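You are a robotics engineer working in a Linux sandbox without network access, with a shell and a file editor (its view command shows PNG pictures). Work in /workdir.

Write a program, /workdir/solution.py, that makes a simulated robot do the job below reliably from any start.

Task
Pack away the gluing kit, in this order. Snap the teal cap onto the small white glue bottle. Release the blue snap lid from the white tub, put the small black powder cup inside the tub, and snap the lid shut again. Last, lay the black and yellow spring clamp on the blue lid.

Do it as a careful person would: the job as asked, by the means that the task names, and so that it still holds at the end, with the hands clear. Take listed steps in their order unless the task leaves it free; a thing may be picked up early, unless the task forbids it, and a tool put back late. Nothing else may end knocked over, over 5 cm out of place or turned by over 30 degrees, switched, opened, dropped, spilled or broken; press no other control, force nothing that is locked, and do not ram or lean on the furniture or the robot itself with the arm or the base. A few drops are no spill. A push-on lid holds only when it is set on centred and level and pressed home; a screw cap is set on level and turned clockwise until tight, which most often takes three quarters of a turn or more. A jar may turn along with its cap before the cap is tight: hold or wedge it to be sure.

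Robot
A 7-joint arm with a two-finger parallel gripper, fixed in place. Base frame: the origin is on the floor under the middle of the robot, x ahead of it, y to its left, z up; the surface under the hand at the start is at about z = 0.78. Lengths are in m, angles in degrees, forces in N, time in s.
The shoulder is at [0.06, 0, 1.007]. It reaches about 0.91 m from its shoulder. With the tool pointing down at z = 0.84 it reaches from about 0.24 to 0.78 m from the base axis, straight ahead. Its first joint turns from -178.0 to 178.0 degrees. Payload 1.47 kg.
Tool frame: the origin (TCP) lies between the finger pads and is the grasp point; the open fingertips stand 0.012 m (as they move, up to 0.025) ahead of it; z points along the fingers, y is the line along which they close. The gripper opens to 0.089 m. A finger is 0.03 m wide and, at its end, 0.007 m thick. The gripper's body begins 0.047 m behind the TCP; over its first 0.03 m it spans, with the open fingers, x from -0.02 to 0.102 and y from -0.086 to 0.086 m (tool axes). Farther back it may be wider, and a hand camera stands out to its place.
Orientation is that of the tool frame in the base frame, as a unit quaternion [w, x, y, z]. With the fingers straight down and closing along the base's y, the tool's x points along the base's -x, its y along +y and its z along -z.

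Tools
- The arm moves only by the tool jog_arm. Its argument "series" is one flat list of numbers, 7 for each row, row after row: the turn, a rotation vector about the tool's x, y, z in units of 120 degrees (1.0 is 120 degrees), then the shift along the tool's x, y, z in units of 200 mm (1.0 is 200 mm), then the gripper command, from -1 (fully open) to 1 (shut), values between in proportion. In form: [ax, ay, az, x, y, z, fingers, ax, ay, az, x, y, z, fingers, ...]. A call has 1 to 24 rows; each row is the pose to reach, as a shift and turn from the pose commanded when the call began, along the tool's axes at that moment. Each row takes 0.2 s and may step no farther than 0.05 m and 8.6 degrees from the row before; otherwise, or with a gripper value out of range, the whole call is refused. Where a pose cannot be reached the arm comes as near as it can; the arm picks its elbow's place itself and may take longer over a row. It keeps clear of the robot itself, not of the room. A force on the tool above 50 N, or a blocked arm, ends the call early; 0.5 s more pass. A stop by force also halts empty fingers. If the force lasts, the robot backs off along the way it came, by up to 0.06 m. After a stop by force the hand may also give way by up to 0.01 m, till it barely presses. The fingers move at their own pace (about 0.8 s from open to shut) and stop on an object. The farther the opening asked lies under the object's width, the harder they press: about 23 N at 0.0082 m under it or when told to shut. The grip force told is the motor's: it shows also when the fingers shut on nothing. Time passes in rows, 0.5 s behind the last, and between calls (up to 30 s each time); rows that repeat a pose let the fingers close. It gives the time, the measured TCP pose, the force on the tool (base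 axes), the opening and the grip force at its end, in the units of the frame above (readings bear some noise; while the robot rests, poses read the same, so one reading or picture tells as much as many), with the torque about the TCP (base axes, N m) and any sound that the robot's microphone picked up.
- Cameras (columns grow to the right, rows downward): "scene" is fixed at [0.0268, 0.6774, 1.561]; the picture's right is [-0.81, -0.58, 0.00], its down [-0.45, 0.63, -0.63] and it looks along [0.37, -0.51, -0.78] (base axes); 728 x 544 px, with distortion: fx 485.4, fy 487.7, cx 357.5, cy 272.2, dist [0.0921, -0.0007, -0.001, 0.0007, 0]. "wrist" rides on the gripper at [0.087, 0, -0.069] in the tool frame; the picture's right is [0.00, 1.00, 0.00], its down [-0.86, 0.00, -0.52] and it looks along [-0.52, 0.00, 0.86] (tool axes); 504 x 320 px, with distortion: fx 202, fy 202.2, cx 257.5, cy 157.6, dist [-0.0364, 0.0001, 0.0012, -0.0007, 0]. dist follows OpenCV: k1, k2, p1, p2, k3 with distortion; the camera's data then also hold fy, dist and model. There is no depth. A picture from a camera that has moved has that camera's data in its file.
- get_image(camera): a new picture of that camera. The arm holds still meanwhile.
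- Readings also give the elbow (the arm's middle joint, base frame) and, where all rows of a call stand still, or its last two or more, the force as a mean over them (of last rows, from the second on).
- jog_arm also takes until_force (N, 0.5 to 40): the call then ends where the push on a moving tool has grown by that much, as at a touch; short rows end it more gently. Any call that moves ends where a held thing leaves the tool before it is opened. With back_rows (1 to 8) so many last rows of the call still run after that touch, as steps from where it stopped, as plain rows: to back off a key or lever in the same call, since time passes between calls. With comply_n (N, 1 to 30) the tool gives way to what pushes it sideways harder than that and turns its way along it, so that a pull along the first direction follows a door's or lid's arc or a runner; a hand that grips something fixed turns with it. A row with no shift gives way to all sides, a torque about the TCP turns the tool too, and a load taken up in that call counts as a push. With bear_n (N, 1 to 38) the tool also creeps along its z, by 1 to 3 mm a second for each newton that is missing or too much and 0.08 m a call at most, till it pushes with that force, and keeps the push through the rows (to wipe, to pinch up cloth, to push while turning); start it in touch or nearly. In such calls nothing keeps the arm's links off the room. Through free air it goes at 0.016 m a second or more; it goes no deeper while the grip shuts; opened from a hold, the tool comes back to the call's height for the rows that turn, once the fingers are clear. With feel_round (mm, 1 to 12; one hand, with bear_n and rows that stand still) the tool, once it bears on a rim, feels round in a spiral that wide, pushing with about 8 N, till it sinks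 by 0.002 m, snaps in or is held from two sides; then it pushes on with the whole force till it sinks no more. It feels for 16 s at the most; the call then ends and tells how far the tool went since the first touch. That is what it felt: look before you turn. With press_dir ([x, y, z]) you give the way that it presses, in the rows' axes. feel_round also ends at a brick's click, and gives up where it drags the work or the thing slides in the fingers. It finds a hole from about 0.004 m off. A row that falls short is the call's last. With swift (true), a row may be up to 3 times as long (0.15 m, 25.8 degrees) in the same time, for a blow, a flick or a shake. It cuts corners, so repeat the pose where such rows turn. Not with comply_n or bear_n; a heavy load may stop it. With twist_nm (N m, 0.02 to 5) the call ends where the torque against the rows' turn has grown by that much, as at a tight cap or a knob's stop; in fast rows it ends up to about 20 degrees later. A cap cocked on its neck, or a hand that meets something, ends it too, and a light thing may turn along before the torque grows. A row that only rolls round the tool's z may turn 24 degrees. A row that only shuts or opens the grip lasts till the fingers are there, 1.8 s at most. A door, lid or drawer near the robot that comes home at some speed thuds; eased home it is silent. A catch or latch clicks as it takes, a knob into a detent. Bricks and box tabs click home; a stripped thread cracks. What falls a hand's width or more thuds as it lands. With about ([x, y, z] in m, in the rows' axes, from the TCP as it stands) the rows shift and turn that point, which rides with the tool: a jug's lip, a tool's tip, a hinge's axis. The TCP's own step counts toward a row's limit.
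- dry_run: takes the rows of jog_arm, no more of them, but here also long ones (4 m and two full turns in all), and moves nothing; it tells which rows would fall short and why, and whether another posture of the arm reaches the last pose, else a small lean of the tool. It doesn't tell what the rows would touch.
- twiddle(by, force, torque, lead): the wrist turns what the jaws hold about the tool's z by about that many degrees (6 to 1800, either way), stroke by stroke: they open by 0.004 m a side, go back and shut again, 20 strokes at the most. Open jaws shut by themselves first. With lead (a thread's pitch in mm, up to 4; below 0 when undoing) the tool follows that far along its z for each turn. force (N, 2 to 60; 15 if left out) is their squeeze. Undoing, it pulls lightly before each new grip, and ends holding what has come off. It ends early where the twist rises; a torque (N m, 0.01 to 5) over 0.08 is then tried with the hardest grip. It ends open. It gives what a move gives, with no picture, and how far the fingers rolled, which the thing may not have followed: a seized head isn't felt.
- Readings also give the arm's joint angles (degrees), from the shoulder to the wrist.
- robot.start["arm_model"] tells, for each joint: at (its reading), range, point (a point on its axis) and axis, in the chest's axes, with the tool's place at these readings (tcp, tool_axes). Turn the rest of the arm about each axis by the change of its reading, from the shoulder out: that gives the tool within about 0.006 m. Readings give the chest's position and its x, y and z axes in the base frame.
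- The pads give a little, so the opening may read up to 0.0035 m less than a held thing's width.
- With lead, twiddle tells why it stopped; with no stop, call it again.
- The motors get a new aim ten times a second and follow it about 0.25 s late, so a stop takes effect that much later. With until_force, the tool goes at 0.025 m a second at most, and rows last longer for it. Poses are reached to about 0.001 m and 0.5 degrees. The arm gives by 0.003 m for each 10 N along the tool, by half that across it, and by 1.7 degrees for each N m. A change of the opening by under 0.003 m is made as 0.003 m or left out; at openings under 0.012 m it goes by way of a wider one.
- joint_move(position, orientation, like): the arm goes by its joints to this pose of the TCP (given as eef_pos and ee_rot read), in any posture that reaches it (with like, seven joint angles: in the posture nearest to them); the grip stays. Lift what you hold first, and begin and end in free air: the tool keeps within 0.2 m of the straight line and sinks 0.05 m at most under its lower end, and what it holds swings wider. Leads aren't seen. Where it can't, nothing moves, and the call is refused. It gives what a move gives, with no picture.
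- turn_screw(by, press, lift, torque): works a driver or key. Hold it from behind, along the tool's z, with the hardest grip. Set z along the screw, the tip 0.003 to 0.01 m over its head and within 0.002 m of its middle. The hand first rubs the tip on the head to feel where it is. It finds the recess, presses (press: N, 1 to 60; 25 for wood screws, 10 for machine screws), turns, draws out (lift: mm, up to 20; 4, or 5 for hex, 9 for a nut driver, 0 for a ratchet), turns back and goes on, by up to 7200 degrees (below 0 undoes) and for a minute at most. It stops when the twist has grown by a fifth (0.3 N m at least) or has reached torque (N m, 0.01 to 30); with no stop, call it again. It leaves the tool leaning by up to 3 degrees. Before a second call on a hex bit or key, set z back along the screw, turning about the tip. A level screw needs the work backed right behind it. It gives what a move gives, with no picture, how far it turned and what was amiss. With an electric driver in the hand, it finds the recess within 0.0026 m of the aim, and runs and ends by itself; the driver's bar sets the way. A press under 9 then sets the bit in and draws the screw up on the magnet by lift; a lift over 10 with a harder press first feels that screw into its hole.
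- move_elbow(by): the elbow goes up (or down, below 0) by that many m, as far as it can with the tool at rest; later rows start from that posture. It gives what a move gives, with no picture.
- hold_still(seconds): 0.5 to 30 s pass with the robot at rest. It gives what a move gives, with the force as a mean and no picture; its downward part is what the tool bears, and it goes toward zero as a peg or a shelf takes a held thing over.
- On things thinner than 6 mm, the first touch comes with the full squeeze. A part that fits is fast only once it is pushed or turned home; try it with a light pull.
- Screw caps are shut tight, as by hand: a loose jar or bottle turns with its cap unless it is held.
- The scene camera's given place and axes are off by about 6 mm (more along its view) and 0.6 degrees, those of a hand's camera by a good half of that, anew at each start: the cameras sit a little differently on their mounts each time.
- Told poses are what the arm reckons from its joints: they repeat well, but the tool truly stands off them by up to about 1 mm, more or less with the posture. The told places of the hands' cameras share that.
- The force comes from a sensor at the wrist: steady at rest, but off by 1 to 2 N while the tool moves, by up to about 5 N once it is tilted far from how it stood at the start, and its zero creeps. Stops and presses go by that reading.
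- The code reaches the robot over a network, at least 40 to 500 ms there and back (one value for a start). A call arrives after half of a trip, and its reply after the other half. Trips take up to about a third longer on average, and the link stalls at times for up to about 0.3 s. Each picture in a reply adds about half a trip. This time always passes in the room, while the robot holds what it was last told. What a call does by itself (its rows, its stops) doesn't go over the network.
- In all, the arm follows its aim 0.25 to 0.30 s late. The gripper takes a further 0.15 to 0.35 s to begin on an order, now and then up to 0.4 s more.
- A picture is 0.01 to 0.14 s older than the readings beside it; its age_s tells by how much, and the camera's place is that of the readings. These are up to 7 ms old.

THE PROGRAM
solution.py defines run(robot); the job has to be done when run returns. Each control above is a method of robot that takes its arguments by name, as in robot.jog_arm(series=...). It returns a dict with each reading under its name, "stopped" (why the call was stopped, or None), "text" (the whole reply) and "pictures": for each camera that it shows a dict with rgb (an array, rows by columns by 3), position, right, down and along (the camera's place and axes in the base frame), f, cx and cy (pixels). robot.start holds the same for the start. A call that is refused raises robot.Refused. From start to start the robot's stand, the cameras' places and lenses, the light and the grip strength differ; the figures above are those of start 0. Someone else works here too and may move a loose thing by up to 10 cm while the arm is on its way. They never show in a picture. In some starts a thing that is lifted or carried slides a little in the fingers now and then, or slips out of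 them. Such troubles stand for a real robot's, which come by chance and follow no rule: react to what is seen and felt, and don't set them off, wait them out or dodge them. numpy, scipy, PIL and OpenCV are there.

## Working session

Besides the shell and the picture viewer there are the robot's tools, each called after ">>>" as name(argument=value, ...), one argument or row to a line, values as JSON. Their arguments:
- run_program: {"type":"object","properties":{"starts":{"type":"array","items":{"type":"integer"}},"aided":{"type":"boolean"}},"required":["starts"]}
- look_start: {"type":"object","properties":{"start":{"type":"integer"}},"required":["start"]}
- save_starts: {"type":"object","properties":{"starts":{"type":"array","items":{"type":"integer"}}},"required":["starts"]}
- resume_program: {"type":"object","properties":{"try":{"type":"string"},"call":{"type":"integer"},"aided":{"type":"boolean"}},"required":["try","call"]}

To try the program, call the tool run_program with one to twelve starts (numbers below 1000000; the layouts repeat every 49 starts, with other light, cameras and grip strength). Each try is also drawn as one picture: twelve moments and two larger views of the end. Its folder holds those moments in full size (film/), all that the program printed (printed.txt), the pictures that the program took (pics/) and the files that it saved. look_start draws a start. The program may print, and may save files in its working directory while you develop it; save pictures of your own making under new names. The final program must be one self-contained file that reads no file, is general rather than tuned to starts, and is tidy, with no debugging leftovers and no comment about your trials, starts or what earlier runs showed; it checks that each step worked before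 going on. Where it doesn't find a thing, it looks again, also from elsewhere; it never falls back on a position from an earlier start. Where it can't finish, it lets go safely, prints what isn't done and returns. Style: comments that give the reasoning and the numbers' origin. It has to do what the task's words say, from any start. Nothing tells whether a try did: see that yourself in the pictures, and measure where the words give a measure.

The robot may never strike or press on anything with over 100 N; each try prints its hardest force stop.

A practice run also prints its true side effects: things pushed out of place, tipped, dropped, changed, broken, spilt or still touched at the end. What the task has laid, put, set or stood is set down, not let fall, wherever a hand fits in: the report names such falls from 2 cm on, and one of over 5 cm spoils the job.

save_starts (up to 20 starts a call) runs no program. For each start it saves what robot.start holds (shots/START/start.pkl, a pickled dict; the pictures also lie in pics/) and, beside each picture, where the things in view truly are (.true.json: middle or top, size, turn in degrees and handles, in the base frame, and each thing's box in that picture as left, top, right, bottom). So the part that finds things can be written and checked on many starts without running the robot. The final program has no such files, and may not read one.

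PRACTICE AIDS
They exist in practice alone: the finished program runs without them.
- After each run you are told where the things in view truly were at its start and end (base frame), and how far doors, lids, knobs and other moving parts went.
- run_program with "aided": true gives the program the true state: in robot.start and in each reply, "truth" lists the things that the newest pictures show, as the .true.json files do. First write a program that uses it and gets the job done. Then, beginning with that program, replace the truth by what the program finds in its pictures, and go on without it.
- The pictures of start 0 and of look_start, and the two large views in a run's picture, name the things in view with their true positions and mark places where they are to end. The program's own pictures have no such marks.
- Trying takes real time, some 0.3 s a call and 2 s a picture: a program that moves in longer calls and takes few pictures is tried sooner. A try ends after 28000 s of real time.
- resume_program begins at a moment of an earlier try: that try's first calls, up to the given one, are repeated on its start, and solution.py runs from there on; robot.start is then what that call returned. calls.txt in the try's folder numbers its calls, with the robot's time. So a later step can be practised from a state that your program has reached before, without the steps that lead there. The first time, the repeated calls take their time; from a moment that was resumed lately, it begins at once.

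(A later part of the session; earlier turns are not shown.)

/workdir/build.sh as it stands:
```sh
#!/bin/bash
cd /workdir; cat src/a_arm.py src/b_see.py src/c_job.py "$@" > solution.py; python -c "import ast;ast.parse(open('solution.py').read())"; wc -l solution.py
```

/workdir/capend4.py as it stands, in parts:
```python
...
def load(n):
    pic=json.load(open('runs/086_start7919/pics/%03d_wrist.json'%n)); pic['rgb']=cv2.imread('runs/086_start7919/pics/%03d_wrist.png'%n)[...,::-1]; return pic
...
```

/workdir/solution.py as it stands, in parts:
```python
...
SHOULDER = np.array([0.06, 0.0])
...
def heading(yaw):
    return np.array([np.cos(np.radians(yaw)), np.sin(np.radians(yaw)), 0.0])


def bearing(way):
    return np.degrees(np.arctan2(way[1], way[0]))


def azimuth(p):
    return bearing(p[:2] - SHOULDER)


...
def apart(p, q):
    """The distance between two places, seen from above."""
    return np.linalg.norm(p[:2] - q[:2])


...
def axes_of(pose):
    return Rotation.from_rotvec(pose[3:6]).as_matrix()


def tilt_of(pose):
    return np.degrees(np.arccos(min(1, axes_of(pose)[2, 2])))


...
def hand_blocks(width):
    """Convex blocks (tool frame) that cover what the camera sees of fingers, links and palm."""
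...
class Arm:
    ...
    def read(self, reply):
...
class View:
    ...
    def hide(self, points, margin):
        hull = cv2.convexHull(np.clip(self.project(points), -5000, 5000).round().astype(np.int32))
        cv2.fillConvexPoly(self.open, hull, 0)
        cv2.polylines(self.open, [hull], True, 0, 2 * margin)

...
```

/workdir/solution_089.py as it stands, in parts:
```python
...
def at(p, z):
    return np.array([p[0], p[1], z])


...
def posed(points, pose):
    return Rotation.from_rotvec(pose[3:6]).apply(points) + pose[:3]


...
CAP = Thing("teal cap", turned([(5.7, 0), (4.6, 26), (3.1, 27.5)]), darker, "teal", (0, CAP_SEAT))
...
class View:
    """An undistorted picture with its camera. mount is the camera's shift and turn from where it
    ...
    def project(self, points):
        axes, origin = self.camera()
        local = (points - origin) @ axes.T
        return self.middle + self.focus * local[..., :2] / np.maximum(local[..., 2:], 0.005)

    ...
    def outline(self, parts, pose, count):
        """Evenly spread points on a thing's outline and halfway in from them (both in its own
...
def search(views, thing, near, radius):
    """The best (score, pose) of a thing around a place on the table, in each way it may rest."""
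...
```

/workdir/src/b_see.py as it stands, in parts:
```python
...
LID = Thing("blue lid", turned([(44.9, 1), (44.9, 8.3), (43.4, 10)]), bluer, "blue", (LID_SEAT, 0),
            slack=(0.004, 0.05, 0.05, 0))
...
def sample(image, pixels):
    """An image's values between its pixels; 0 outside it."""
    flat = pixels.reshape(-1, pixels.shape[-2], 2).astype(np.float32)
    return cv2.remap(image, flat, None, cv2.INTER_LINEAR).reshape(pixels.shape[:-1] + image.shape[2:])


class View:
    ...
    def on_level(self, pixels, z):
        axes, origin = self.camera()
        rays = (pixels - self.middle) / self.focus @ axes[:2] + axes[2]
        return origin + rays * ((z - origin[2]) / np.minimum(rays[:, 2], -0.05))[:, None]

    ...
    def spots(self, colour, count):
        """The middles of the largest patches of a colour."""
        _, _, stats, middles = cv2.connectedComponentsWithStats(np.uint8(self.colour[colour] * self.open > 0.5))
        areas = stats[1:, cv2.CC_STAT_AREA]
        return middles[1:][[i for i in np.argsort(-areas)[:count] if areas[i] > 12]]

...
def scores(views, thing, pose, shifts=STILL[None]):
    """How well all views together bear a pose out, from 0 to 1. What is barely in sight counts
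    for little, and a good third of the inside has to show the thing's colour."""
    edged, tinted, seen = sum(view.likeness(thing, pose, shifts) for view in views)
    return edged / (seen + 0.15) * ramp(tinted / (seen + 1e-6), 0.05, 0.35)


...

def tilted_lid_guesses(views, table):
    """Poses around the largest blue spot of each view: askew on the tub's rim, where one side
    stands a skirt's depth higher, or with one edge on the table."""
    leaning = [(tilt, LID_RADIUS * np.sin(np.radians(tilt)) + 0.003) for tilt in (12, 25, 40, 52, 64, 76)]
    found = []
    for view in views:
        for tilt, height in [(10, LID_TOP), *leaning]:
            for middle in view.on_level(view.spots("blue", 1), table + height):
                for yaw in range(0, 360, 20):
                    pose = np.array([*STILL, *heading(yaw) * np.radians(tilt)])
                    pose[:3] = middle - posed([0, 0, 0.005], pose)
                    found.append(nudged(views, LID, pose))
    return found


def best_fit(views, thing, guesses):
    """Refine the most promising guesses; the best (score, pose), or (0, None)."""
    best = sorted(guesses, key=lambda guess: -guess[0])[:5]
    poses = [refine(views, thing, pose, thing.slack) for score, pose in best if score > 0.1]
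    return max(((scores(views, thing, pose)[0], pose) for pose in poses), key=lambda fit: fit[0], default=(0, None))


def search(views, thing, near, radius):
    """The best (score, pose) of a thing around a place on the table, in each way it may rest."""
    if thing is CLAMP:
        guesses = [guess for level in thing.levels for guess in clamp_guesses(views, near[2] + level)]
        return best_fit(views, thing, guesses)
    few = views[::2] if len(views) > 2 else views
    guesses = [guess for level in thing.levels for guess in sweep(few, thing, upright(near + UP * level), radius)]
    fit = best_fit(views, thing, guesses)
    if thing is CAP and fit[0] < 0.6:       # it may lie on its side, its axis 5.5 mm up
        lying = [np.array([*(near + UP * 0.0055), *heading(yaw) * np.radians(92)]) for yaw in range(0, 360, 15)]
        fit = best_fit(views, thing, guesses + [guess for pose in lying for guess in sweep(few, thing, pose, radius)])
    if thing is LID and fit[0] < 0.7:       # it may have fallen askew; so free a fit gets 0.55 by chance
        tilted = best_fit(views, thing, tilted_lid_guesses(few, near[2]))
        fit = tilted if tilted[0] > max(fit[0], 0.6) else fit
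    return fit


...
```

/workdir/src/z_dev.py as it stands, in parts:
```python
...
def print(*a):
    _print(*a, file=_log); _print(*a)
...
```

```bash
cd /workdir && python - <<'E'
import json, cv2, numpy as np, runpy
S=runpy.run_path('solution_089.py'); globals().update(S)
d='runs/039_start11/'; V=json.load(open(d+'views.json'))
crops=[]
for n in (36,42):
    m=np.array(V[n]['mount']); views=[]
    for x in V[n:n+2]:
        pic=dict(x['cam']); pic['rgb']=cv2.imread(d+x['name']+'.png')[...,::-1]; views.append(View(pic,m)); print(x['T']['glue cap'])
    s,p=search(views,CAP,at(V[n]['T']['glue cap']['centre'],0.78),0.02); print(s,p)
    for v in views:
        c=v.project(posed([0,0,0.014],p)).round().astype(int)
        im=np.clip(v.rgb,0,255).astype(np.uint8)[...,::-1]
        im=cv2.resize(cv2.copyMakeBorder(im,40,40,40,40,0)[c[1]+15:c[1]+65,c[0]+15:c[0]+65],(300,300),interpolation=cv2.INTER_CUBIC)
        pts,_,_=v.outline(CAP.parts,p,60)
        for q in v.project(posed(pts,p)): cv2.circle(im,tuple(((q-c+25+0.5)*6).astype(int)),1,(0,0,255),-1)
        crops.append(im)
cv2.imwrite('/tmp/ends.png',np.hstack(crops))
E
```

```text
{'centre': [0.55, -0.116, 0.786], 'yaw': -87.0, 'tilt': 91}
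{'centre': [0.55, -0.116, 0.786], 'yaw': -87.0, 'tilt': 91}
0.6364552917436873 [ 5.29291263e-01 -1.09038996e-01  7.85500000e-01  9.83209466e-17
  1.60570291e+00  0.00000000e+00]
{'centre': [0.547, -0.11, 0.786], 'yaw': -78.0, 'tilt': 91}
{'centre': [0.547, -0.11, 0.786], 'yaw': -78.0, 'tilt': 91}
0.6929856761307277 [ 0.53304776 -0.11437379  0.7855     -0.41558649  1.55098991  0.        ]
```

View /tmp/ends.png

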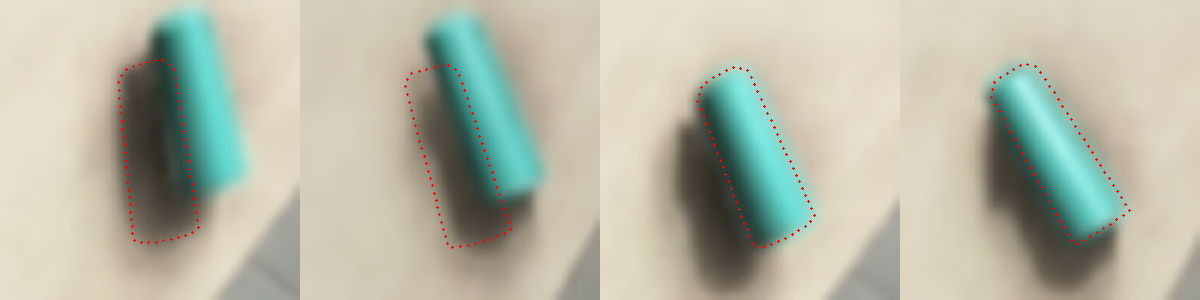

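```bash
cd /workdir && python - <<'E'
p='src/b_see.py'; s=open(p).read()
s=s.replace('''def tilted_lid_guesses(views, table):
''','''def lying_cap_guesses(views, table):
    """Poses of the cap on its side, its axis 5.5 mm up, from the shape of each teal patch. Edges
    alone may take to its shadow, and hardly tell the mouth from the top, which is 2 mm narrower."""
    found = []
    for spot in np.vstack([view.on_level(view.spots("teal", 4), table + 0.0055) for view in views]):
        grid = spot + np.mgrid[-45:46, -45:46, :1].reshape(3, -1).T * 0.0005
        teal, seen = sum(sample(np.dstack([view.colour["teal"] * view.open, view.open]), view.project(grid)).T
                         for view in views)
        patch = grid[teal > 0.5 * seen]
        if len(patch) > 400:                # a third of the cap's 280 square mm
            middle = patch.mean(0)
            axis = np.linalg.svd(patch - middle, full_matrices=False)[2][0]
            along = (patch - middle) @ axis
            axis *= -1 if along[np.abs(np.abs(along) - 0.0075) < 0.003].sum() > 0 else 1      # toward the top
            pose = np.array([*(middle - axis * 0.013), *heading(bearing(axis) + 90) * np.radians(92)])
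            found.append((scores(views, CAP, pose)[0], pose))
    return found


def tilted_lid_guesses(views, table):
''')
old=s[s.index("    if thing is CAP and fit[0] < 0.6:"):s.index("    if thing is LID and fit[0] < 0.7:")]
s=s.replace(old,'''    if thing is CAP and fit[0] < 0.6:       # it may lie on its side
        fit = max(fit, best_fit(views, thing, lying_cap_guesses(views, near[2])), key=lambda fit: fit[0])
''')
open(p,'w').write(s)
E
./build.sh; cat > capend5.py <<'E'
import glob, json, sys, cv2, numpy as np, runpy, time
O=runpy.run_path('solution_089.py'); S=runpy.run_path('solution.py'); globals().update(S)
def mk(M,d,X,m):
    out=[]
    for x in X:
        pic=dict(x['cam']); pic['rgb']=cv2.imread(d+x['name']+'.png')[...,::-1]; out.append(M['View'](pic,m))
    return out
def desc(s,p,c):
    if p is None: return 'none'
    return '%.2f tilt %3.0f axis %3.0f err %s'%(s,tilt_of(p),bearing(axes_of(p)[:,2])%360,'%4.1f'%(apart(posed([0,0,0.014],p),c)*1e3))
def both(tag,d,X,c,radius):
    m=np.array(X[0]['mount']); r=[]
    for M in (O,S):
        t=time.time(); r.append(desc(*M['search'](mk(M,d,X,m),M['CAP'],at(c,0.78),radius),c)+' %.1fs'%(time.time()-t))
    print(tag,'| old',r[0],'| new',r[1],flush=True)
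V=json.load(open('runs/088_start7919/views.json'))
for pair in ((20,21),(24,25),(26,27)): both('088 %s'%(pair,),'runs/088_start7919/',[V[n] for n in pair],np.array([0.4587,0.0996,0]),0.03)
for f in sorted(glob.glob('runs/*/views.json')):
    d=f[:-10]; V=json.load(open(f))
    for i,(v,w) in enumerate(zip(V,V[1:])):
        t=v.get('T',{}).get('glue cap')
        if not t or v['tag']!='wrist' or v.get('held') or not any(v.get('mount',[0])) or not 60<t['tilt']<120: continue
        c=np.array(t['centre'])
        if c[2]>0.8: continue
        try:
            if all(abs(x['p'][2]-v['p'][2])<0.003 and x['p'][2]>0.935 and abs(x['pitch'])<2 and 0.03<apart(np.array(x['p']),c)<0.16 for x in (v,w)) and abs(apart(np.array(v['p']),np.array(w['p']))-0.08)<0.005:
                both('%s %s z%.2f yaw %s'%(d[5:],v['name'],v['p'][2],t['yaw']),d,[v,w],c,0.03)
            if len(V[i:i+7])==7 and all(abs(x.get('pitch',0)+31)<2 for x in V[i:i+7]):
                both('%s %s survey'%(d[5:],v['name']),d,V[i:i+7],c,0.05)
        except (TypeError,KeyError): continue
E
python capend5.py
```

```text
1268 solution.py
088 (20, 21) | old 0.74 tilt  92 axis 315 err  0.5 0.7s | new 0.77 tilt  92 axis 311 err  0.3 0.1s
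088 (24, 25) | old 0.71 tilt  92 axis 135 err  1.7 0.7s | new 0.75 tilt  92 axis 311 err  0.1 0.1s
088 (26, 27) | old 0.72 tilt  92 axis 315 err  0.1 0.7s | new 0.77 tilt  92 axis 311 err  0.2 0.1s
039_start11/ v020 z0.94 yaw 1.0 | old 0.65 tilt  92 axis 270 err  1.6 0.7s | new 0.67 tilt  92 axis 272 err  1.8 0.1s
039_start11/ v022 z0.94 yaw 1.0 | old 0.69 tilt  92 axis 270 err  0.8 0.7s | new 0.69 tilt  92 axis 275 err  1.0 0.2s
039_start11/ v026 z0.94 yaw -4.0 | old 0.63 tilt  92 axis 270 err  1.5 0.7s | new 0.64 tilt  92 axis 267 err  1.3 0.1s
039_start11/ v028 z0.94 yaw -4.0 | old 0.65 tilt  92 axis 270 err  0.9 0.7s | new 0.65 tilt  92 axis 270 err  0.9 0.2s
039_start11/ v036 z0.94 yaw -87.0 | old 0.64 tilt  92 axis 360 err  9.7 0.7s | new 0.67 tilt  92 axis   6 err  0.8 0.2s
039_start11/ v042 z0.94 yaw -78.0 | old 0.69 tilt  92 axis  15 err  0.9 0.7s | new 0.69 tilt  92 axis  15 err  0.9 0.2s
039_start11/ v048 z0.94 yaw -78.0 | old 0.67 tilt  92 axis  15 err  1.0 0.7s | new 0.68 tilt  92 axis  16 err  0.9 0.2s
039_start11/ v054 z0.94 yaw -79.0 | old 0.66 tilt  92 axis  15 err  0.8 0.7s | new 0.66 tilt  92 axis  14 err  0.8 0.2s
039_start11/ v060 z0.94 yaw -78.0 | old 0.66 tilt  92 axis  15 err  0.8 0.7s | new 0.67 tilt  92 axis  16 err  0.7 0.2s
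039_start11/ v066 z0.94 yaw -77.0 | old 0.67 tilt  92 axis  15 err  0.9 0.7s | new 0.67 tilt  92 axis  16 err  0.9 0.2s
044_start11/ v001 z0.94 yaw 1.0 | old 0.65 tilt  92 axis 270 err  1.3 0.7s | new 0.66 tilt  92 axis 273 err  1.5 0.1s
044_start11/ v003 z0.94 yaw 1.0 | old 0.67 tilt  92 axis 270 err  0.7 0.7s | new 0.68 tilt  92 axis 275 err  0.9 0.2s
044_start11/ v008 z0.94 yaw -3.0 | old 0.67 tilt  92 axis 270 err  1.4 0.7s | new 0.68 tilt  92 axis 268 err  1.4 0.1s
044_start11/ v010 z0.94 yaw -3.0 | old 0.68 tilt  92 axis 270 err  0.5 0.7s | new 0.67 tilt  92 axis 272 err  0.7 0.2s
087_start7919/ v023 z0.94 yaw 30.0 | old 0.73 tilt  92 axis 300 err  0.7 0.7s | new 0.75 tilt  92 axis 298 err  0.7 0.2s
087_start7919/ v025 z0.94 yaw 30.0 | old 0.73 tilt  92 axis 300 err  0.7 0.7s | new 0.76 tilt  92 axis 298 err  0.6 0.2s
087_start7919/ v027 z0.94 yaw 30.0 | old 0.39 tilt  92 axis 285 err  0.7 0.4s | new 0.08 tilt   0 axis   0 err  6.6 0.1s
087_start7919/ v029 z0.94 yaw 30.0 | old 0.74 tilt  92 axis 300 err  0.7 0.7s | new 0.76 tilt  92 axis 298 err  0.6 0.2s
```

```bash
cd /workdir && cat > capend6.py <<'E'
import glob, json, sys, cv2, numpy as np, runpy, time
from multiprocessing import Pool
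S=runpy.run_path('solution.py'); globals().update(S)
cv2.setNumThreads(1)
def mk(d,X,m):
    out=[]
    for x in X:
        pic=dict(x['cam']); pic['rgb']=cv2.imread(d+x['name']+'.png')[...,::-1]; v=View(pic,m); out.append(v)
        for block in hand_blocks(x['width']): v.hide(np.array(x['p'])+block@np.array(x['R']).T,2)
    return out
def one(f):
    d=f[:-10]; V=json.load(open(f))
    try:
        m=next(np.array(v['mount']) for v in V if any(v['mount']))
        i=next(i for i in range(len(V)) if all(abs(x['pitch']+31)<2 for x in V[i:i+7]) and V[i]['tag']=='wrist')
        views=mk(d,V[i:i+7],m)
    except Exception as e: return None
    mid=np.mean([x['p'] for x in V[i:i+7]],0)
    s,p=search(views,CAP,at(SHOULDER,0.78)+heading(azimuth(mid))*0.47,0.5)
    l=best_fit(views,CAP,lying_cap_guesses(views,0.78))
    return d,round(s,2),round(tilt_of(p)),round(l[0],2),None if l[1] is None else round(apart(l[1],p),3)
if __name__=='__main__':
    F=sorted(glob.glob('runs/0[5-7]*/views.json'))
    with Pool(4) as P: R=[r for r in P.map(one,F) if r]
    print(len(R)); R.sort(key=lambda r:r[1]-r[3])
    for r in R[:12]: print(r)
    print('standing scores',np.percentile([r[1] for r in R],[0,5,50]),'lying chosen',sum(r[2]>60 for r in R))
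E
nproc; timeout 560 python capend6.py
```

```text
2
```

```bash
cd /workdir && sed -i "s/Pool(4)/Pool(2)/; s#runs/0\[5-7\]\*/views.json'))#runs/0[5-7]*/views.json'))[::3]#" capend6.py && ls runs/0[5-7]*/views.json | wc -l && OMP_NUM_THREADS=1 OPENBLAS_NUM_THREADS=1 timeout 560 python capend6.py
```

```text
72
```

```bash
cd /workdir && pkill -f capend6; python - <<'E'
s=open('capend6.py').read()
s=s[:s.index("if __name__")]+'''
for f in sorted(glob.glob('runs/0[5-7]*/views.json'))[int(sys.argv[1])::2]:
    t=time.time(); print(one(f),'%.0fs'%(time.time()-t),flush=True)
'''
open('capend6.py','w').write(s)
E
export OMP_NUM_THREADS=1 OPENBLAS_NUM_THREADS=1; timeout 400 python capend6.py 0 > /tmp/e0.txt 2>&1 & timeout 400 python capend6.py 1 > /tmp/e1.txt 2>&1; wait; cat /tmp/e0.txt /tmp/e1.txt
```

```text
None 0s
None 0s
None 0s
None 0s
('runs/058_start40/', np.float64(0.73), 0, np.float64(0.39), np.float64(0.004)) 4s
('runs/058_start42/', np.float64(0.76), 0, 0, None) 4s
('runs/058_start44/', np.float64(0.74), 0, np.float64(0.43), np.float64(0.021)) 4s
('runs/058_start46/', np.float64(0.76), 0, 0, None) 4s
('runs/058_start48/', np.float64(0.72), 0, 0, None) 4s
('runs/058_start50/', np.float64(0.74), 0, np.float64(0.02), np.float64(0.966)) 4s
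None 0s
('runs/061_start43/', np.float64(0.76), 0, np.float64(0.43), np.float64(0.005)) 4s
('runs/061_start47/', np.float64(0.78), 0, 0, None) 4s
('runs/061_start50/', np.float64(0.75), 0, np.float64(0.18), np.float64(0.98)) 4s
('runs/061_start52/', np.float64(0.74), 0, 0, None) 4s
('runs/061_start54/', np.float64(0.75), 0, np.float64(0.38), np.float64(0.584)) 4s
('runs/061_start56/', np.float64(0.76), 0, np.float64(-0.09), np.float64(0.999)) 4s
('runs/062_start72/', np.float64(0.66), 0, 0, None) 4s
('runs/062_start74/', np.float64(0.77), 0, np.float64(0.48), np.float64(1.004)) 4s
('runs/062_start76/', np.float64(0.7), 0, np.float64(0.42), np.float64(0.004)) 4s
('runs/062_start78/', np.float64(0.75), 0, np.float64(0.46), np.float64(0.005)) 4s
('runs/062_start80/', np.float64(0.76), 0, 0, None) 4s
('runs/062_start82/', np.float64(0.72), 0, np.float64(0.09), np.float64(0.945)) 4s
('runs/063_start45/', np.float64(0.77), 0, 0, None) 4s
('runs/067_start500021/', np.float64(0.76), 0, np.float64(0.38), np.float64(0.004)) 4s
None 0s
('runs/070_start100/', np.float64(0.76), 0, np.float64(0.41), np.float64(0.021)) 4s
('runs/070_start102/', np.float64(0.81), 0, np.float64(0.45), np.float64(0.021)) 4s
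('runs/070_start96/', np.float64(0.72), 0, 0, None) 4s
('runs/070_start98/', np.float64(0.8), 0, 0, None) 4s
('runs/071_start100/', np.float64(0.74), 0, np.float64(0.41), np.float64(0.021)) 4s
('runs/071_start103/', np.float64(0.8), 0, 0, None) 4s
('runs/071_start45/', np.float64(0.79), 0, np.float64(0.08), np.float64(0.962)) 4s
('runs/071_start48/', np.float64(0.72), 0, 0, None) 4s
('runs/071_start98/', np.float64(0.79), 0, 0, None) 4s
('runs/078_start108/', np.float64(0.76), 0, np.float64(0.39), np.float64(0.021)) 4s
None 0s
None 0s
None 0s
None 0s
('runs/058_start41/', np.float64(0.78), 0, np.float64(0.42), np.float64(0.004)) 4s
('runs/058_start43/', np.float64(0.75), 0, np.float64(0.44), np.float64(0.021)) 4s
('runs/058_start45/', np.float64(0.79), 0, np.float64(0.16), np.float64(0.957)) 4s
('runs/058_start47/', np.float64(0.77), 0, 0, None) 4s
('runs/058_start49/', np.float64(0.78), 0, np.float64(0.33), np.float64(0.022)) 4s
('runs/058_start51/', np.float64(0.76), 0, np.float64(-0.08), np.float64(0.979)) 4s
None 0s
('runs/061_start45/', np.float64(0.8), 0, np.float64(0.19), np.float64(0.957)) 4s
('runs/061_start48/', np.float64(0.73), 0, 0, None) 4s
('runs/061_start51/', np.float64(0.76), 0, np.float64(0.19), np.float64(0.963)) 4s
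('runs/061_start53/', np.float64(0.75), 0, np.float64(0.42), np.float64(0.021)) 4s
('runs/061_start55/', np.float64(0.73), 0, np.float64(0.42), np.float64(0.021)) 4s
('runs/061_start57/', np.float64(0.76), 0, np.float64(0.1), np.float64(0.227)) 4s
('runs/062_start73/', np.float64(0.73), 0, 0, None) 4s
('runs/062_start75/', np.float64(0.73), 0, np.float64(0.43), np.float64(0.021)) 4s
('runs/062_start77/', np.float64(0.75), 0, np.float64(0.42), np.float64(0.005)) 4s
('runs/062_start79/', np.float64(0.74), 0, np.float64(0.45), np.float64(0.021)) 4s
('runs/062_start81/', np.float64(0.78), 0, np.float64(0.06), np.float64(0.964)) 4s
('runs/062_start83/', np.float64(0.75), 0, np.float64(0.18), np.float64(0.007)) 4s
None 0s
('runs/067_start999331/', np.float64(0.73), 0, np.float64(0.39), np.float64(0.005)) 4s
None 0s
('runs/070_start101/', np.float64(0.74), 0, 0, None) 4s
('runs/070_start103/', np.float64(0.81), 0, 0, None) 4s
('runs/070_start97/', np.float64(0.74), 0, np.float64(0.27), np.float64(0.301)) 4s
('runs/070_start99/', np.float64(0.76), 0, np.float64(0.3), np.float64(0.241)) 4s
('runs/071_start101/', np.float64(0.75), 0, 0, None) 4s
('runs/071_start43/', np.float64(0.76), 0, np.float64(0.43), np.float64(0.021)) 4s
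('runs/071_start47/', np.float64(0.77), 0, 0, None) 4s
('runs/071_start96/', np.float64(0.71), 0, 0, None) 4s
('runs/071_start99/', np.float64(0.76), 0, np.float64(0.31), np.float64(0.241)) 4s
('runs/079_start108/', np.float64(0.75), 0, 0, None) 4s
```

```bash
cd /workdir && python - <<'E'
p='src/b_see.py'; s=open(p).read()
s=s.replace('def lying_cap_guesses(views, table):','def lying_cap_guesses(views, near, radius):')
s=s.replace('view.spots("teal", 4), table + 0.0055)','view.spots("teal", 4), near[2] + 0.0055)')
s=s.replace("        if len(patch) > 400:                # a third of the cap's 280 square mm","        if len(patch) > 400 and apart(spot, near) < radius:         # a third of the cap's 280 square mm")
s=s.replace("lying_cap_guesses(views, near[2]))","lying_cap_guesses(views, near, radius))")
open(p,'w').write(s)
E
./build.sh src/z_dev.py; grep -n "lying_cap_guesses" -A18 src/b_see.py | head -24; sed -n 60,68p runs/088_start7919/calls.txt; sed -n 160,168p runs/088_start7919/calls.txt; grep -n "v036\|v035" -c runs/039_start11/views.json; grep -n "left the tool\|Setback\|leave" runs/039_start11/log.txt | head
```

```text
1358 solution.py
277:def lying_cap_guesses(views, near, radius):
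278-    """Poses of the cap on its side, its axis 5.5 mm up, from the shape of each teal patch. Edges
279-    alone may take to its shadow, and hardly tell the mouth from the top, which is 2 mm narrower."""
280-    found = []
281-    for spot in np.vstack([view.on_level(view.spots("teal", 4), near[2] + 0.0055) for view in views]):
282-        grid = spot + np.mgrid[-45:46, -45:46, :1].reshape(3, -1).T * 0.0005
283-        teal, seen = sum(sample(np.dstack([view.colour["teal"] * view.open, view.open]), view.project(grid)).T
284-                         for view in views)
285-        patch = grid[teal > 0.5 * seen]
286-        if len(patch) > 400 and apart(spot, near) < radius:         # a third of the cap's 280 square mm
287-            middle = patch.mean(0)
288-            axis = np.linalg.svd(patch - middle, full_matrices=False)[2][0]
289-            along = (patch - middle) @ axis
290-            axis *= -1 if along[np.abs(np.abs(along) - 0.0075) < 0.003].sum() > 0 else 1      # toward the top
291-            pose = np.array([*(middle - axis * 0.013), *heading(bearing(axis) + 90) * np.radians(92)])
292-            found.append((scores(views, CAP, pose)[0], pose))
293-    return found
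294-
295-
--
327:        fit = max(fit, best_fit(views, thing, lying_cap_guesses(views, near, radius)), key=lambda fit: fit[0])
328-    if thing is LID and fit[0] < 0.7:       # it may have fallen askew; so free a fit gets 0.55 by chance
329-        tilted = best_fit(views, thing, tilted_lid_guesses(few, near[2]))
330-        fit = tilted if tilted[0] > max(fit[0], 0.6) else fit
60 104.0 s jog_arm
61 106.1 s jog_arm
62 107.4 s jog_arm
63 108.8 s jog_arm
64 109.0 s get_image
65 110.5 s jog_arm
66 110.6 s get_image
67 112.3 s jog_arm
68 112.6 s get_image
160 261.1 s jog_arm
161 263.7 s jog_arm
162 265.9 s jog_arm
163 267.1 s jog_arm
164 269.2 s jog_arm
165 272.3 s jog_arm
166 272.4 s get_image
167 273.8 s jog_arm
168 273.9 s get_image
1
7:  54.1 #29 leave tle [0.679, 0.029, 0.823] t0 tub [0.439, 0.156, 0.815] t0 cup [0.544, 0.262, 0.796] t0 amp [0.285, 0.425, 0.792] t2 lid [0.439, 0.156, 0.848] t0 cap [0.608, -0.042, 0.794] t0
18: 116.4 #59 SOUND ['stopped in row 6: the held thing left the tool; the commanded pose is now the measured one'] stopped in row 6: the held thing left the tool; the commanded pose is now the measured one
19:Setback: the held thing slipped out of the fingers
20: 118.0 #60 leave tle [0.679, 0.029, 0.823] t0 tub [0.439, 0.156, 0.815] t0 cup [0.544, 0.262, 0.796] t0 amp [0.285, 0.425, 0.792] t2 lid [0.439, 0.156, 0.848] t0 cap [0.605, -0.071, 0.786] t91
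27: 166.2 #86   ! approach Setback('the hand met something on its way') p [0.6587 0.0171 0.1175] yaw 193(191) pitch -92.5 w 0.0132 f 21
28:Setback: the hand met something on its way
30: 186.2 #94 leave tle [0.679, 0.029, 0.823] t0 tub [0.439, 0.156, 0.815] t0 cup [0.544, 0.262, 0.796] t0 amp [0.285, 0.425, 0.792] t2 lid [0.439, 0.156, 0.848] t0 cap [0.604, -0.07, 0.786] t91
37: 231.2 #116   ! approach Setback('the hand met something on its way') p [0.6581 0.0216 0.125 ] yaw 187(185) pitch -92.3 w 0.0132 f 21
38:Setback: the hand met something on its way
39: 237.8 #119 SOUND ['heard: thud', 'stopped in row 1: the held thing left the tool; the commanded pose is now the measured one'] stopped in row 1: the held thing left the tool; the commanded pose is now the measured one
```

>>> resume_program(
  try="088_start7919",
  call=164,
)

```text
start 7919: the program ran to its end; ended at 521 s after 173 calls; force stops 0; side effects: none; picture: runs/089_start7919/film.png
truly, at the start (base frame, m): instant glue bottle middle [0.643, 0.134, 0.823], turned -45.0 degrees; soda tub middle [0.403, 0.262, 0.815], turned -45.0 degrees; small powder cup middle [0.509, 0.368, 0.796], turned -45.0 degrees; spring clamp middle [0.25, 0.531, 0.792], turned -45.0 degrees; tub lid middle [0.403, 0.262, 0.848], turned -45.0 degrees; pipe lamp body middle [0.459, 0.543, 0.836], turned -69.0 degrees; marked pipe middle [0.24, 0.707, 0.848], turned -45.0 degrees
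truly, at the end (base frame, m): instant glue bottle middle [0.643, 0.134, 0.823], turned -45.0 degrees; soda tub middle [0.404, 0.263, 0.815], turned -45.0 degrees; small powder cup middle [0.509, 0.368, 0.796], turned -45.0 degrees; spring clamp middle [0.25, 0.531, 0.792], turned -45.0 degrees; tub lid middle [0.404, 0.263, 0.848], turned -45.0 degrees; glue cap middle [0.455, 0.104, 0.786], turned 42.0 degrees; teaspoon middle [0.739, 0.223, 0.787], turned 37.0 degrees
truly, parts that move: kitchen scale tare button slides from 0 (shut) to 2 (open) mm: -0 at the start, -0 to -0 on the way, -0 at the end
Setback: the hand met something on its way
Setback: the arm can't reach the place
Setback: the arm can't reach the place
Setback: the arm can't reach the place
Setback: the arm can't reach the place
Setback: the arm can't reach the place
Setback: the arm can't reach the place
Setback: the arm can't reach the place
Setback: the arm can't reach the place
Setback: the arm can't reach the place
Setback: the arm can't reach the place
Setback: the arm can't reach the place
Setback: the arm can't reach the place
Setback: the arm can't reach the place
Setback: the arm can't reach the place
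Setback: the arm can't reach the place
Setback: the arm can't reach the place
Setback: the arm can't reach the place
Setback: the arm can't reach the place
Setback: the arm can't reach the place
Setback: the arm can't reach the place
Setback: the arm can't reach the place
Setback: the arm can't reach the place
Setback: the arm can't reach the place
Not done: snap the cap onto the bottle; release the lid and take it off; put the powder cup into the tub; snap the lid shut; lay the clamp on the lid
```

>>> resume_program(
  try="039_start11",
  call=60,
)

```text
start 11: the program ran to its end; ended at 740 s after 364 calls; force stops 0; side effects: none; picture: runs/090_start11/film.png
truly, at the start (base frame, m): instant glue bottle middle [0.679, 0.029, 0.823], turned -45.0 degrees; soda tub middle [0.438, 0.156, 0.815], turned -45.0 degrees; small powder cup middle [0.544, 0.262, 0.796], turned -45.0 degrees; spring clamp middle [0.285, 0.425, 0.792], turned -45.0 degrees; tub lid middle [0.438, 0.156, 0.848], turned -45.0 degrees; pipe lamp body middle [0.494, 0.437, 0.836], turned -69.0 degrees; marked pipe middle [0.276, 0.601, 0.848], turned -45.0 degrees; pipe cradle middle [0.276, 0.601, 0.798], turned -45.0 degrees; bracket box middle [0.399, 0.654, 0.8], turned -37.0 degrees
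truly, at the end (base frame, m): instant glue bottle middle [0.678, 0.027, 0.823], turned -45.0 degrees; soda tub middle [0.43, 0.153, 0.815], turned -45.0 degrees; spring clamp middle [0.44, 0.134, 0.865], turned -157.0 degrees; tub lid middle [0.43, 0.153, 0.848], turned 0.0 degrees; glue cap middle [0.678, 0.027, 0.86], turned 95.0 degrees; pipe lamp body middle [0.494, 0.437, 0.836], turned -69.0 degrees
truly, parts that move: kitchen scale tare button slides from 0 (shut) to 2 (open) mm: -0 at the start, -0 to -0 on the way, -0 at the end; test lamp switch turns from -12 (shut) to 12 (open) degrees: -12 at the start, -12 to -12 on the way, -12 at the end
Setback: the arm can't reach the place
Setback: the held thing slipped out of the fingers
The gluing kit is packed away.
```

```bash
cd /workdir && sed -n 1,50p runs/089_start7919/log.txt | cut -c1-200; sed -n 55,110p runs/089_start7919/calls.log | cut -c1-200; echo; grep -n -B8 -A6 "reach the place" runs/090_start11/log.txt | cut -c1-200
```

```text
 269.2 #1   search blue lid v0 score 0.79 [ 0.401  0.262  0.846 -0.001 -0.003  0.   ]  1.7s
 288.9 #17   search blue lid v7 score 0.86 [0.403 0.263 0.839 0.011 0.012 0.   ]  3.3s
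 304.2 #22   search blue lid v9 score 0.86 [0.402 0.261 0.841 0.008 0.005 0.   ]  0.6s
 309.6 #27   confirm blue lid edged 0.91 seen 0.77 rel 1.00 
 310.9 #28 approach blue lid  | p [0.4024 0.2607 0.1286] yaw 225(188) pitch -0.2 w 0.0000 f 22
 316.3 #30 touch the top of the blue lid off 0.1 mm
 318.0 #31 leave 
 340.9 #44   search teal cap v14 score 0.76 [0.451 0.11  0.786 1.23  1.032 0.   ]  3.5s
 340.9 #44   search glue bottle v14 score 0.57 [0.644 0.134 0.78  0.    0.    0.   ]  1.3s
 340.9 #44   search powder cup v14 score 0.85 [0.509 0.368 0.78  0.    0.    0.   ]  1.2s
 340.9 #44   search spring clamp v14 score 0.68 [ 0.235  0.515  0.78   0.     0.    -0.784]  0.4s
 340.9 #44 find_kit table 0.7801 mount [-1.4 -1.5 -3. ] [ 0.18 -0.18 -0.01] marks 2704
 357.6 #50   search glue bottle v16 score 0.78 [0.644 0.135 0.78  0.    0.    0.   ]  0.2s
 361.7 #54   search teal cap v18 score 0.74 [0.449 0.11  0.786 1.217 1.048 0.   ]  0.6s
 370.1 #58   confirm teal cap edged 0.89 seen 1.00 rel 1.00 
 374.2 #60 approach teal cap  | p [0.4614 0.0968 0.0255] yaw 131(117) pitch -0.4 w 0.0400 f 0
 377.0 #62 grip 0 -> w 0.0133 f 28.2
 379.5 #64 check_grip teal cap seat [-18.2  -0.1  19.9] pitch -92.4 
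 388.1 #68 check_grip teal cap seat [-19.8  -0.4  16.2] pitch -91.8 
 388.1 #68   confirm glue bottle edged 0.91 seen 0.05 rel 0.69 
 393.5 #71 check_grip teal cap seat [-19.8  -0.4  16.2] pitch -91.8 
 396.1 #73 check_grip teal cap seat [-19.8  -0.4  16.2] pitch -91.8 
 396.1 #73   search glue bottle v23 score 0.76 [0.644 0.135 0.78  0.    0.    0.   ]  0.2s
 404.7 #79 check_grip teal cap seat [-19.8  -0.4  16.2] pitch -91.8 
 404.7 #79   confirm glue bottle edged 0.27 seen 0.16 rel 0.31 
 408.5 #82   ! approach Setback('the hand met something on its way') p [0.6417 0.1175 0.1076] yaw 263(251) pitch -92.0 w 0.0127 f 28
Setback: the hand met something on its way
 425.9 #89 grip 0.04 -> w 0.0396 f 0.1
 428.1 #90 leave 
 432.3 #94   search teal cap v26 score 0.73 [0.445 0.115 0.786 1.207 1.059 0.   ]  0.6s
Setback: the arm can't reach the place
Setback: the arm can't reach the place
 445.9 #106   search teal cap v29 score 0.75 [0.445 0.114 0.786 1.202 1.064 0.   ]  0.6s
Setback: the arm can't reach the place
 456.2 #115   search teal cap v32 score 0.77 [0.445 0.114 0.786 1.208 1.058 0.   ]  0.6s
Setback: the arm can't reach the place
Setback: the arm can't reach the place
 468.8 #126   search teal cap v35 score 0.75 [0.445 0.115 0.786 1.208 1.057 0.   ]  0.6s
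Setback: the arm can't reach the place
 479.3 #135   search teal cap v38 score 0.75 [0.445 0.115 0.786 1.207 1.059 0.   ]  0.6s
Setback: the arm can't reach the place
Setback: the arm can't reach the place
 491.5 #146   search teal cap v41 score 0.76 [0.445 0.115 0.786 1.202 1.065 0.   ]  0.6s
Setback: the arm can't reach the place
 501.6 #155   search teal cap v44 score 0.75 [0.445 0.115 0.786 1.205 1.061 0.   ]  0.6s
Setback: the arm can't reach the place
Setback: the arm can't reach the place
Setback: the arm can't reach the place
Setback: the arm can't reach the place
Setback: the arm can't reach the place
#55 361.7 dry_run 3 {} None F None w None 
#56 365.3 jog_arm 10 {} [0.4611, 0.0962, 0.94] F [-0.1, -0.9, 0.0] w 0.04 
#57 370.1 jog_arm 11 {'until_force': 6} [0.4611, 0.0967, 0.8425] F [-0.1, -1.0, 0.2] w 0.04 
#58 370.1 get_image 0 {} None F None w None 
#59 371.4 jog_arm 2 {} [0.4613, 0.0967, 0.8427] F [0.0, -0.8, 0.3] w 0.04 
#60 374.2 jog_arm 11 {'until_force': 2.5} [0.4614, 0.0968, 0.8056] F [-0.1, -1.0, 0.1] w 0.04 
#61 375.7 jog_arm 1 {} [0.4614, 0.0967, 0.8056] F [-0.1, -1.0, 0.2] w 0.0133 
#62 377.0 jog_arm 3 {} [0.4614, 0.0967, 0.8056] F [0.1, -0.9, 0.2] w 0.0133 
#63 379.5 jog_arm 9 {} [0.4616, 0.0966, 0.9153] F [0.0, -1.0, 0.3] w 0.0133 
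#64 379.5 get_image 0 {} None F None w None 
#65 379.5 dry_run 8 {} None F None w None 
#66 386.3 jog_arm 23 {} [0.6412, 0.1137, 0.915] F [0.0, -1.7, 0.3] w 0.0127 
#67 388.1 jog_arm 4 {'until_force': 6} [0.6407, 0.1143, 0.8907] F [0.1, -1.6, 0.3] w 0.0127 
#68 388.1 get_image 0 {} None F None w None 
#69 389.5 jog_arm 2 {} [0.6407, 0.1149, 0.9156] F [0.0, -1.5, 0.4] w 0.0127 
#70 393.5 jog_arm 17 {} [0.6624, 0.0566, 0.915] F [0.0, -1.0, 0.4] w 0.0127 
#71 393.5 get_image 0 {} None F None w None 
#72 396.1 jog_arm 8 {} [0.626, 0.2126, 0.9145] F [-0.1, -1.0, 0.2] w 0.0127 
#73 396.1 get_image 0 {} None F None w None 
#74 396.1 dry_run 6 {} None F None w None 
#75 400.7 jog_arm 17 {} [0.6416, 0.1181, 0.9151] F [0.1, -1.8, 0.4] w 0.0127 
#76 402.5 jog_arm 4 {'until_force': 6} [0.6419, 0.1167, 0.893] F [0.1, -1.7, 0.4] w 0.0127 
#77 403.6 jog_arm 2 {'until_force': 6} [0.6411, 0.1183, 0.8938] F [0.3, -1.8, 0.1] w 0.0127 
#78 404.7 jog_arm 2 {'until_force': 6} [0.6424, 0.1182, 0.8934] F [0.2, -1.8, 0.3] w 0.0127 
#79 404.7 get_image 0 {} None F None w None 
#80 406.0 jog_arm 2 {} [0.6413, 0.1173, 0.8934] F [0.2, -1.7, 0.2] w 0.0127 
#81 407.3 jog_arm 6 {'until_force': 2.5} [0.6422, 0.1173, 0.8878] F [0.2, -1.5, 0.8] w 0.0127 stopped in row 4: the force on the tool changed by as much a
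#82 408.5 jog_arm 5 {'until_force': 3.0} [0.6417, 0.1175, 0.8877] F [0.1, -1.7, 1.1] w 0.0127 stopped in row 3: the force on the tool changed by as much a
#83 409.7 jog_arm 3 {} [0.6422, 0.1174, 0.9148] F [0.4, -1.8, 0.2] w 0.0127 
#84 415.6 jog_arm 23 {} [0.4614, 0.0968, 0.9145] F [0.3, -1.0, 0.3] w 0.0127 
#85 419.8 jog_arm 10 {'until_force': 6} [0.4614, 0.0966, 0.8309] F [0.1, -1.1, 0.3] w 0.0127 
#86 422.2 jog_arm 10 {'until_force': 2.5} [0.4609, 0.0964, 0.8053] F [-0.2, -1.3, 1.3] w 0.0127 stopped in row 9: the force on the tool changed by as much a
#87 423.2 jog_arm 3 {'until_force': 3.0} [0.4608, 0.0967, 0.8053] F [-0.2, -0.9, 0.5] w 0.0127 stopped in row 2: the force on the tool changed by as much a
#88 424.6 jog_arm 1 {} [0.4608, 0.0966, 0.8052] F [0.2, -1.1, 0.0] w 0.0396 
#89 425.9 jog_arm 3 {} [0.4608, 0.0966, 0.8053] F [0.1, -1.0, 0.3] w 0.0396 
#90 428.1 jog_arm 8 {} [0.4614, 0.0962, 0.9403] F [-0.1, -1.1, 0.3] w 0.0396 
#91 430.8 jog_arm 10 {} [0.4203, 0.0626, 0.94] F [0.2, -1.0, 0.4] w 0.0396 
#92 430.8 get_image 0 {} None F None w None 
#93 432.3 jog_arm 3 {} [0.3989, 0.1388, 0.9401] F [0.0, -1.3, 0.2] w 0.0396 
#94 432.3 get_image 0 {} None F None w None 
#95 435.4 jog_arm 6 {} [0.5842, 0.1637, 0.9395] F [-0.1, -1.0, 0.3] w 0.0396 
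#96 436.3 jog_arm 2 {} [0.5856, 0.1635, 0.9395] F [0.1, -0.9, 0.1] w 0.0396 
#97 437.4 jog_arm 2 {} [0.5856, 0.1636, 0.9399] F [-0.1, -1.2, 0.3] w 0.0396 
#98 437.4 get_image 0 {} None F None w None 
#99 438.7 jog_arm 4 {} [0.5959, 0.1292, 0.9401] F [0.2, -1.1, 0.4] w 0.0396 
#100 439.6 jog_arm 6 {} [0.5947, 0.1294, 0.9509] F [0.1, -1.0, 0.2] w 0.0396 
#101 441.8 jog_arm 6 {} [0.4181, 0.0648, 0.9499] F [0.1, -1.3, 0.4] w 0.0396 
#102 443.1 jog_arm 2 {'until_force': 6} [0.4181, 0.0647, 0.9411] F [0.3, -1.3, 0.5] w 0.0396 
#103 444.2 jog_arm 2 {'until_force': 6} [0.4181, 0.0647, 0.9401] F [-0.1, -1.4, 0.3] w 0.0396 
#104 444.2 get_image 0 {} None F None w None 
#105 445.9 jog_arm 4 {} [0.3959, 0.1423, 0.9399] F [0.3, -1.4, 0.1] w 0.0396 
#106 445.9 get_image 0 {} None F None w None 
#107 449.1 jog_arm 7 {} [0.584, 0.1635, 0.9392] F [0.1, -1.1, 0.1] w 0.0396 
#108 450.0 jog_arm 2 {} [0.5841, 0.1635, 0.9396] F [0.0, -1.4, 0.4] w 0.0396 
#109 450.9 jog_arm 2 {} [0.5848, 0.1639, 0.9396] F [0.0, -1.3, 0.2] w 0.0396 
#110 450.9 get_image 0 {} None F None w None 

13- 235.3 #64   search glue bottle v23 score 0.72 [0.679 0.028 0.78  0.    0.    0.   ]  0.2s
14- 239.4 #68   search teal cap v25 score 0.67 [ 0.603 -0.057  0.785  1.599  0.151  0.   ]  0.6s
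15- 249.2 #72   confirm teal cap edged 0.77 seen 1.00 rel 1.00 
16- 254.0 #74 approach teal cap  | p [ 0.6047 -0.0753  0.0252] yaw 95(103) pitch 0.0 w 0.0400 f 0
17- 257.1 #76 grip 0 -> w 0.0132 f 20.7
18- 259.7 #78 check_grip teal cap seat [-18.1   0.1  20. ] pitch -91.7 
19- 275.0 #87 check_grip teal cap seat [-18.1   0.1  20. ] pitch -91.7 
20- 275.0 #87   confirm glue bottle edged 0.84 seen 0.22 rel 1.00 
21: 280.0 #91   ! feel Setback("the arm can't reach the place") p [0.6633 0.0098 0.1255] yaw 250(249) pitch -90.5 w 0.0132 f 20
22: 280.0 #91   ! approach Setback("the arm can't reach the place") p [0.6633 0.0098 0.1255] yaw 250(249) pitch -90.5 w 0.0132 f 20
23:Setback: the arm can't reach the place
24- 300.7 #100 grip 0.04 -> w 0.0405 f 0.1
25- 303.1 #101 leave 
26- 308.3 #105   search teal cap v30 score 0.68 [ 0.602 -0.058  0.785  1.596  0.173  0.   ]  0.6s
27- 312.8 #109   search glue bottle v32 score 0.70 [0.679 0.028 0.78  0.    0.    0.   ]  0.2s
28- 317.2 #113   search teal cap v34 score 0.68 [ 0.603 -0.058  0.785  1.597  0.169  0.   ]  0.6s
29- 326.8 #117   confirm teal cap edged 0.80 seen 1.00 rel 1.00 
```

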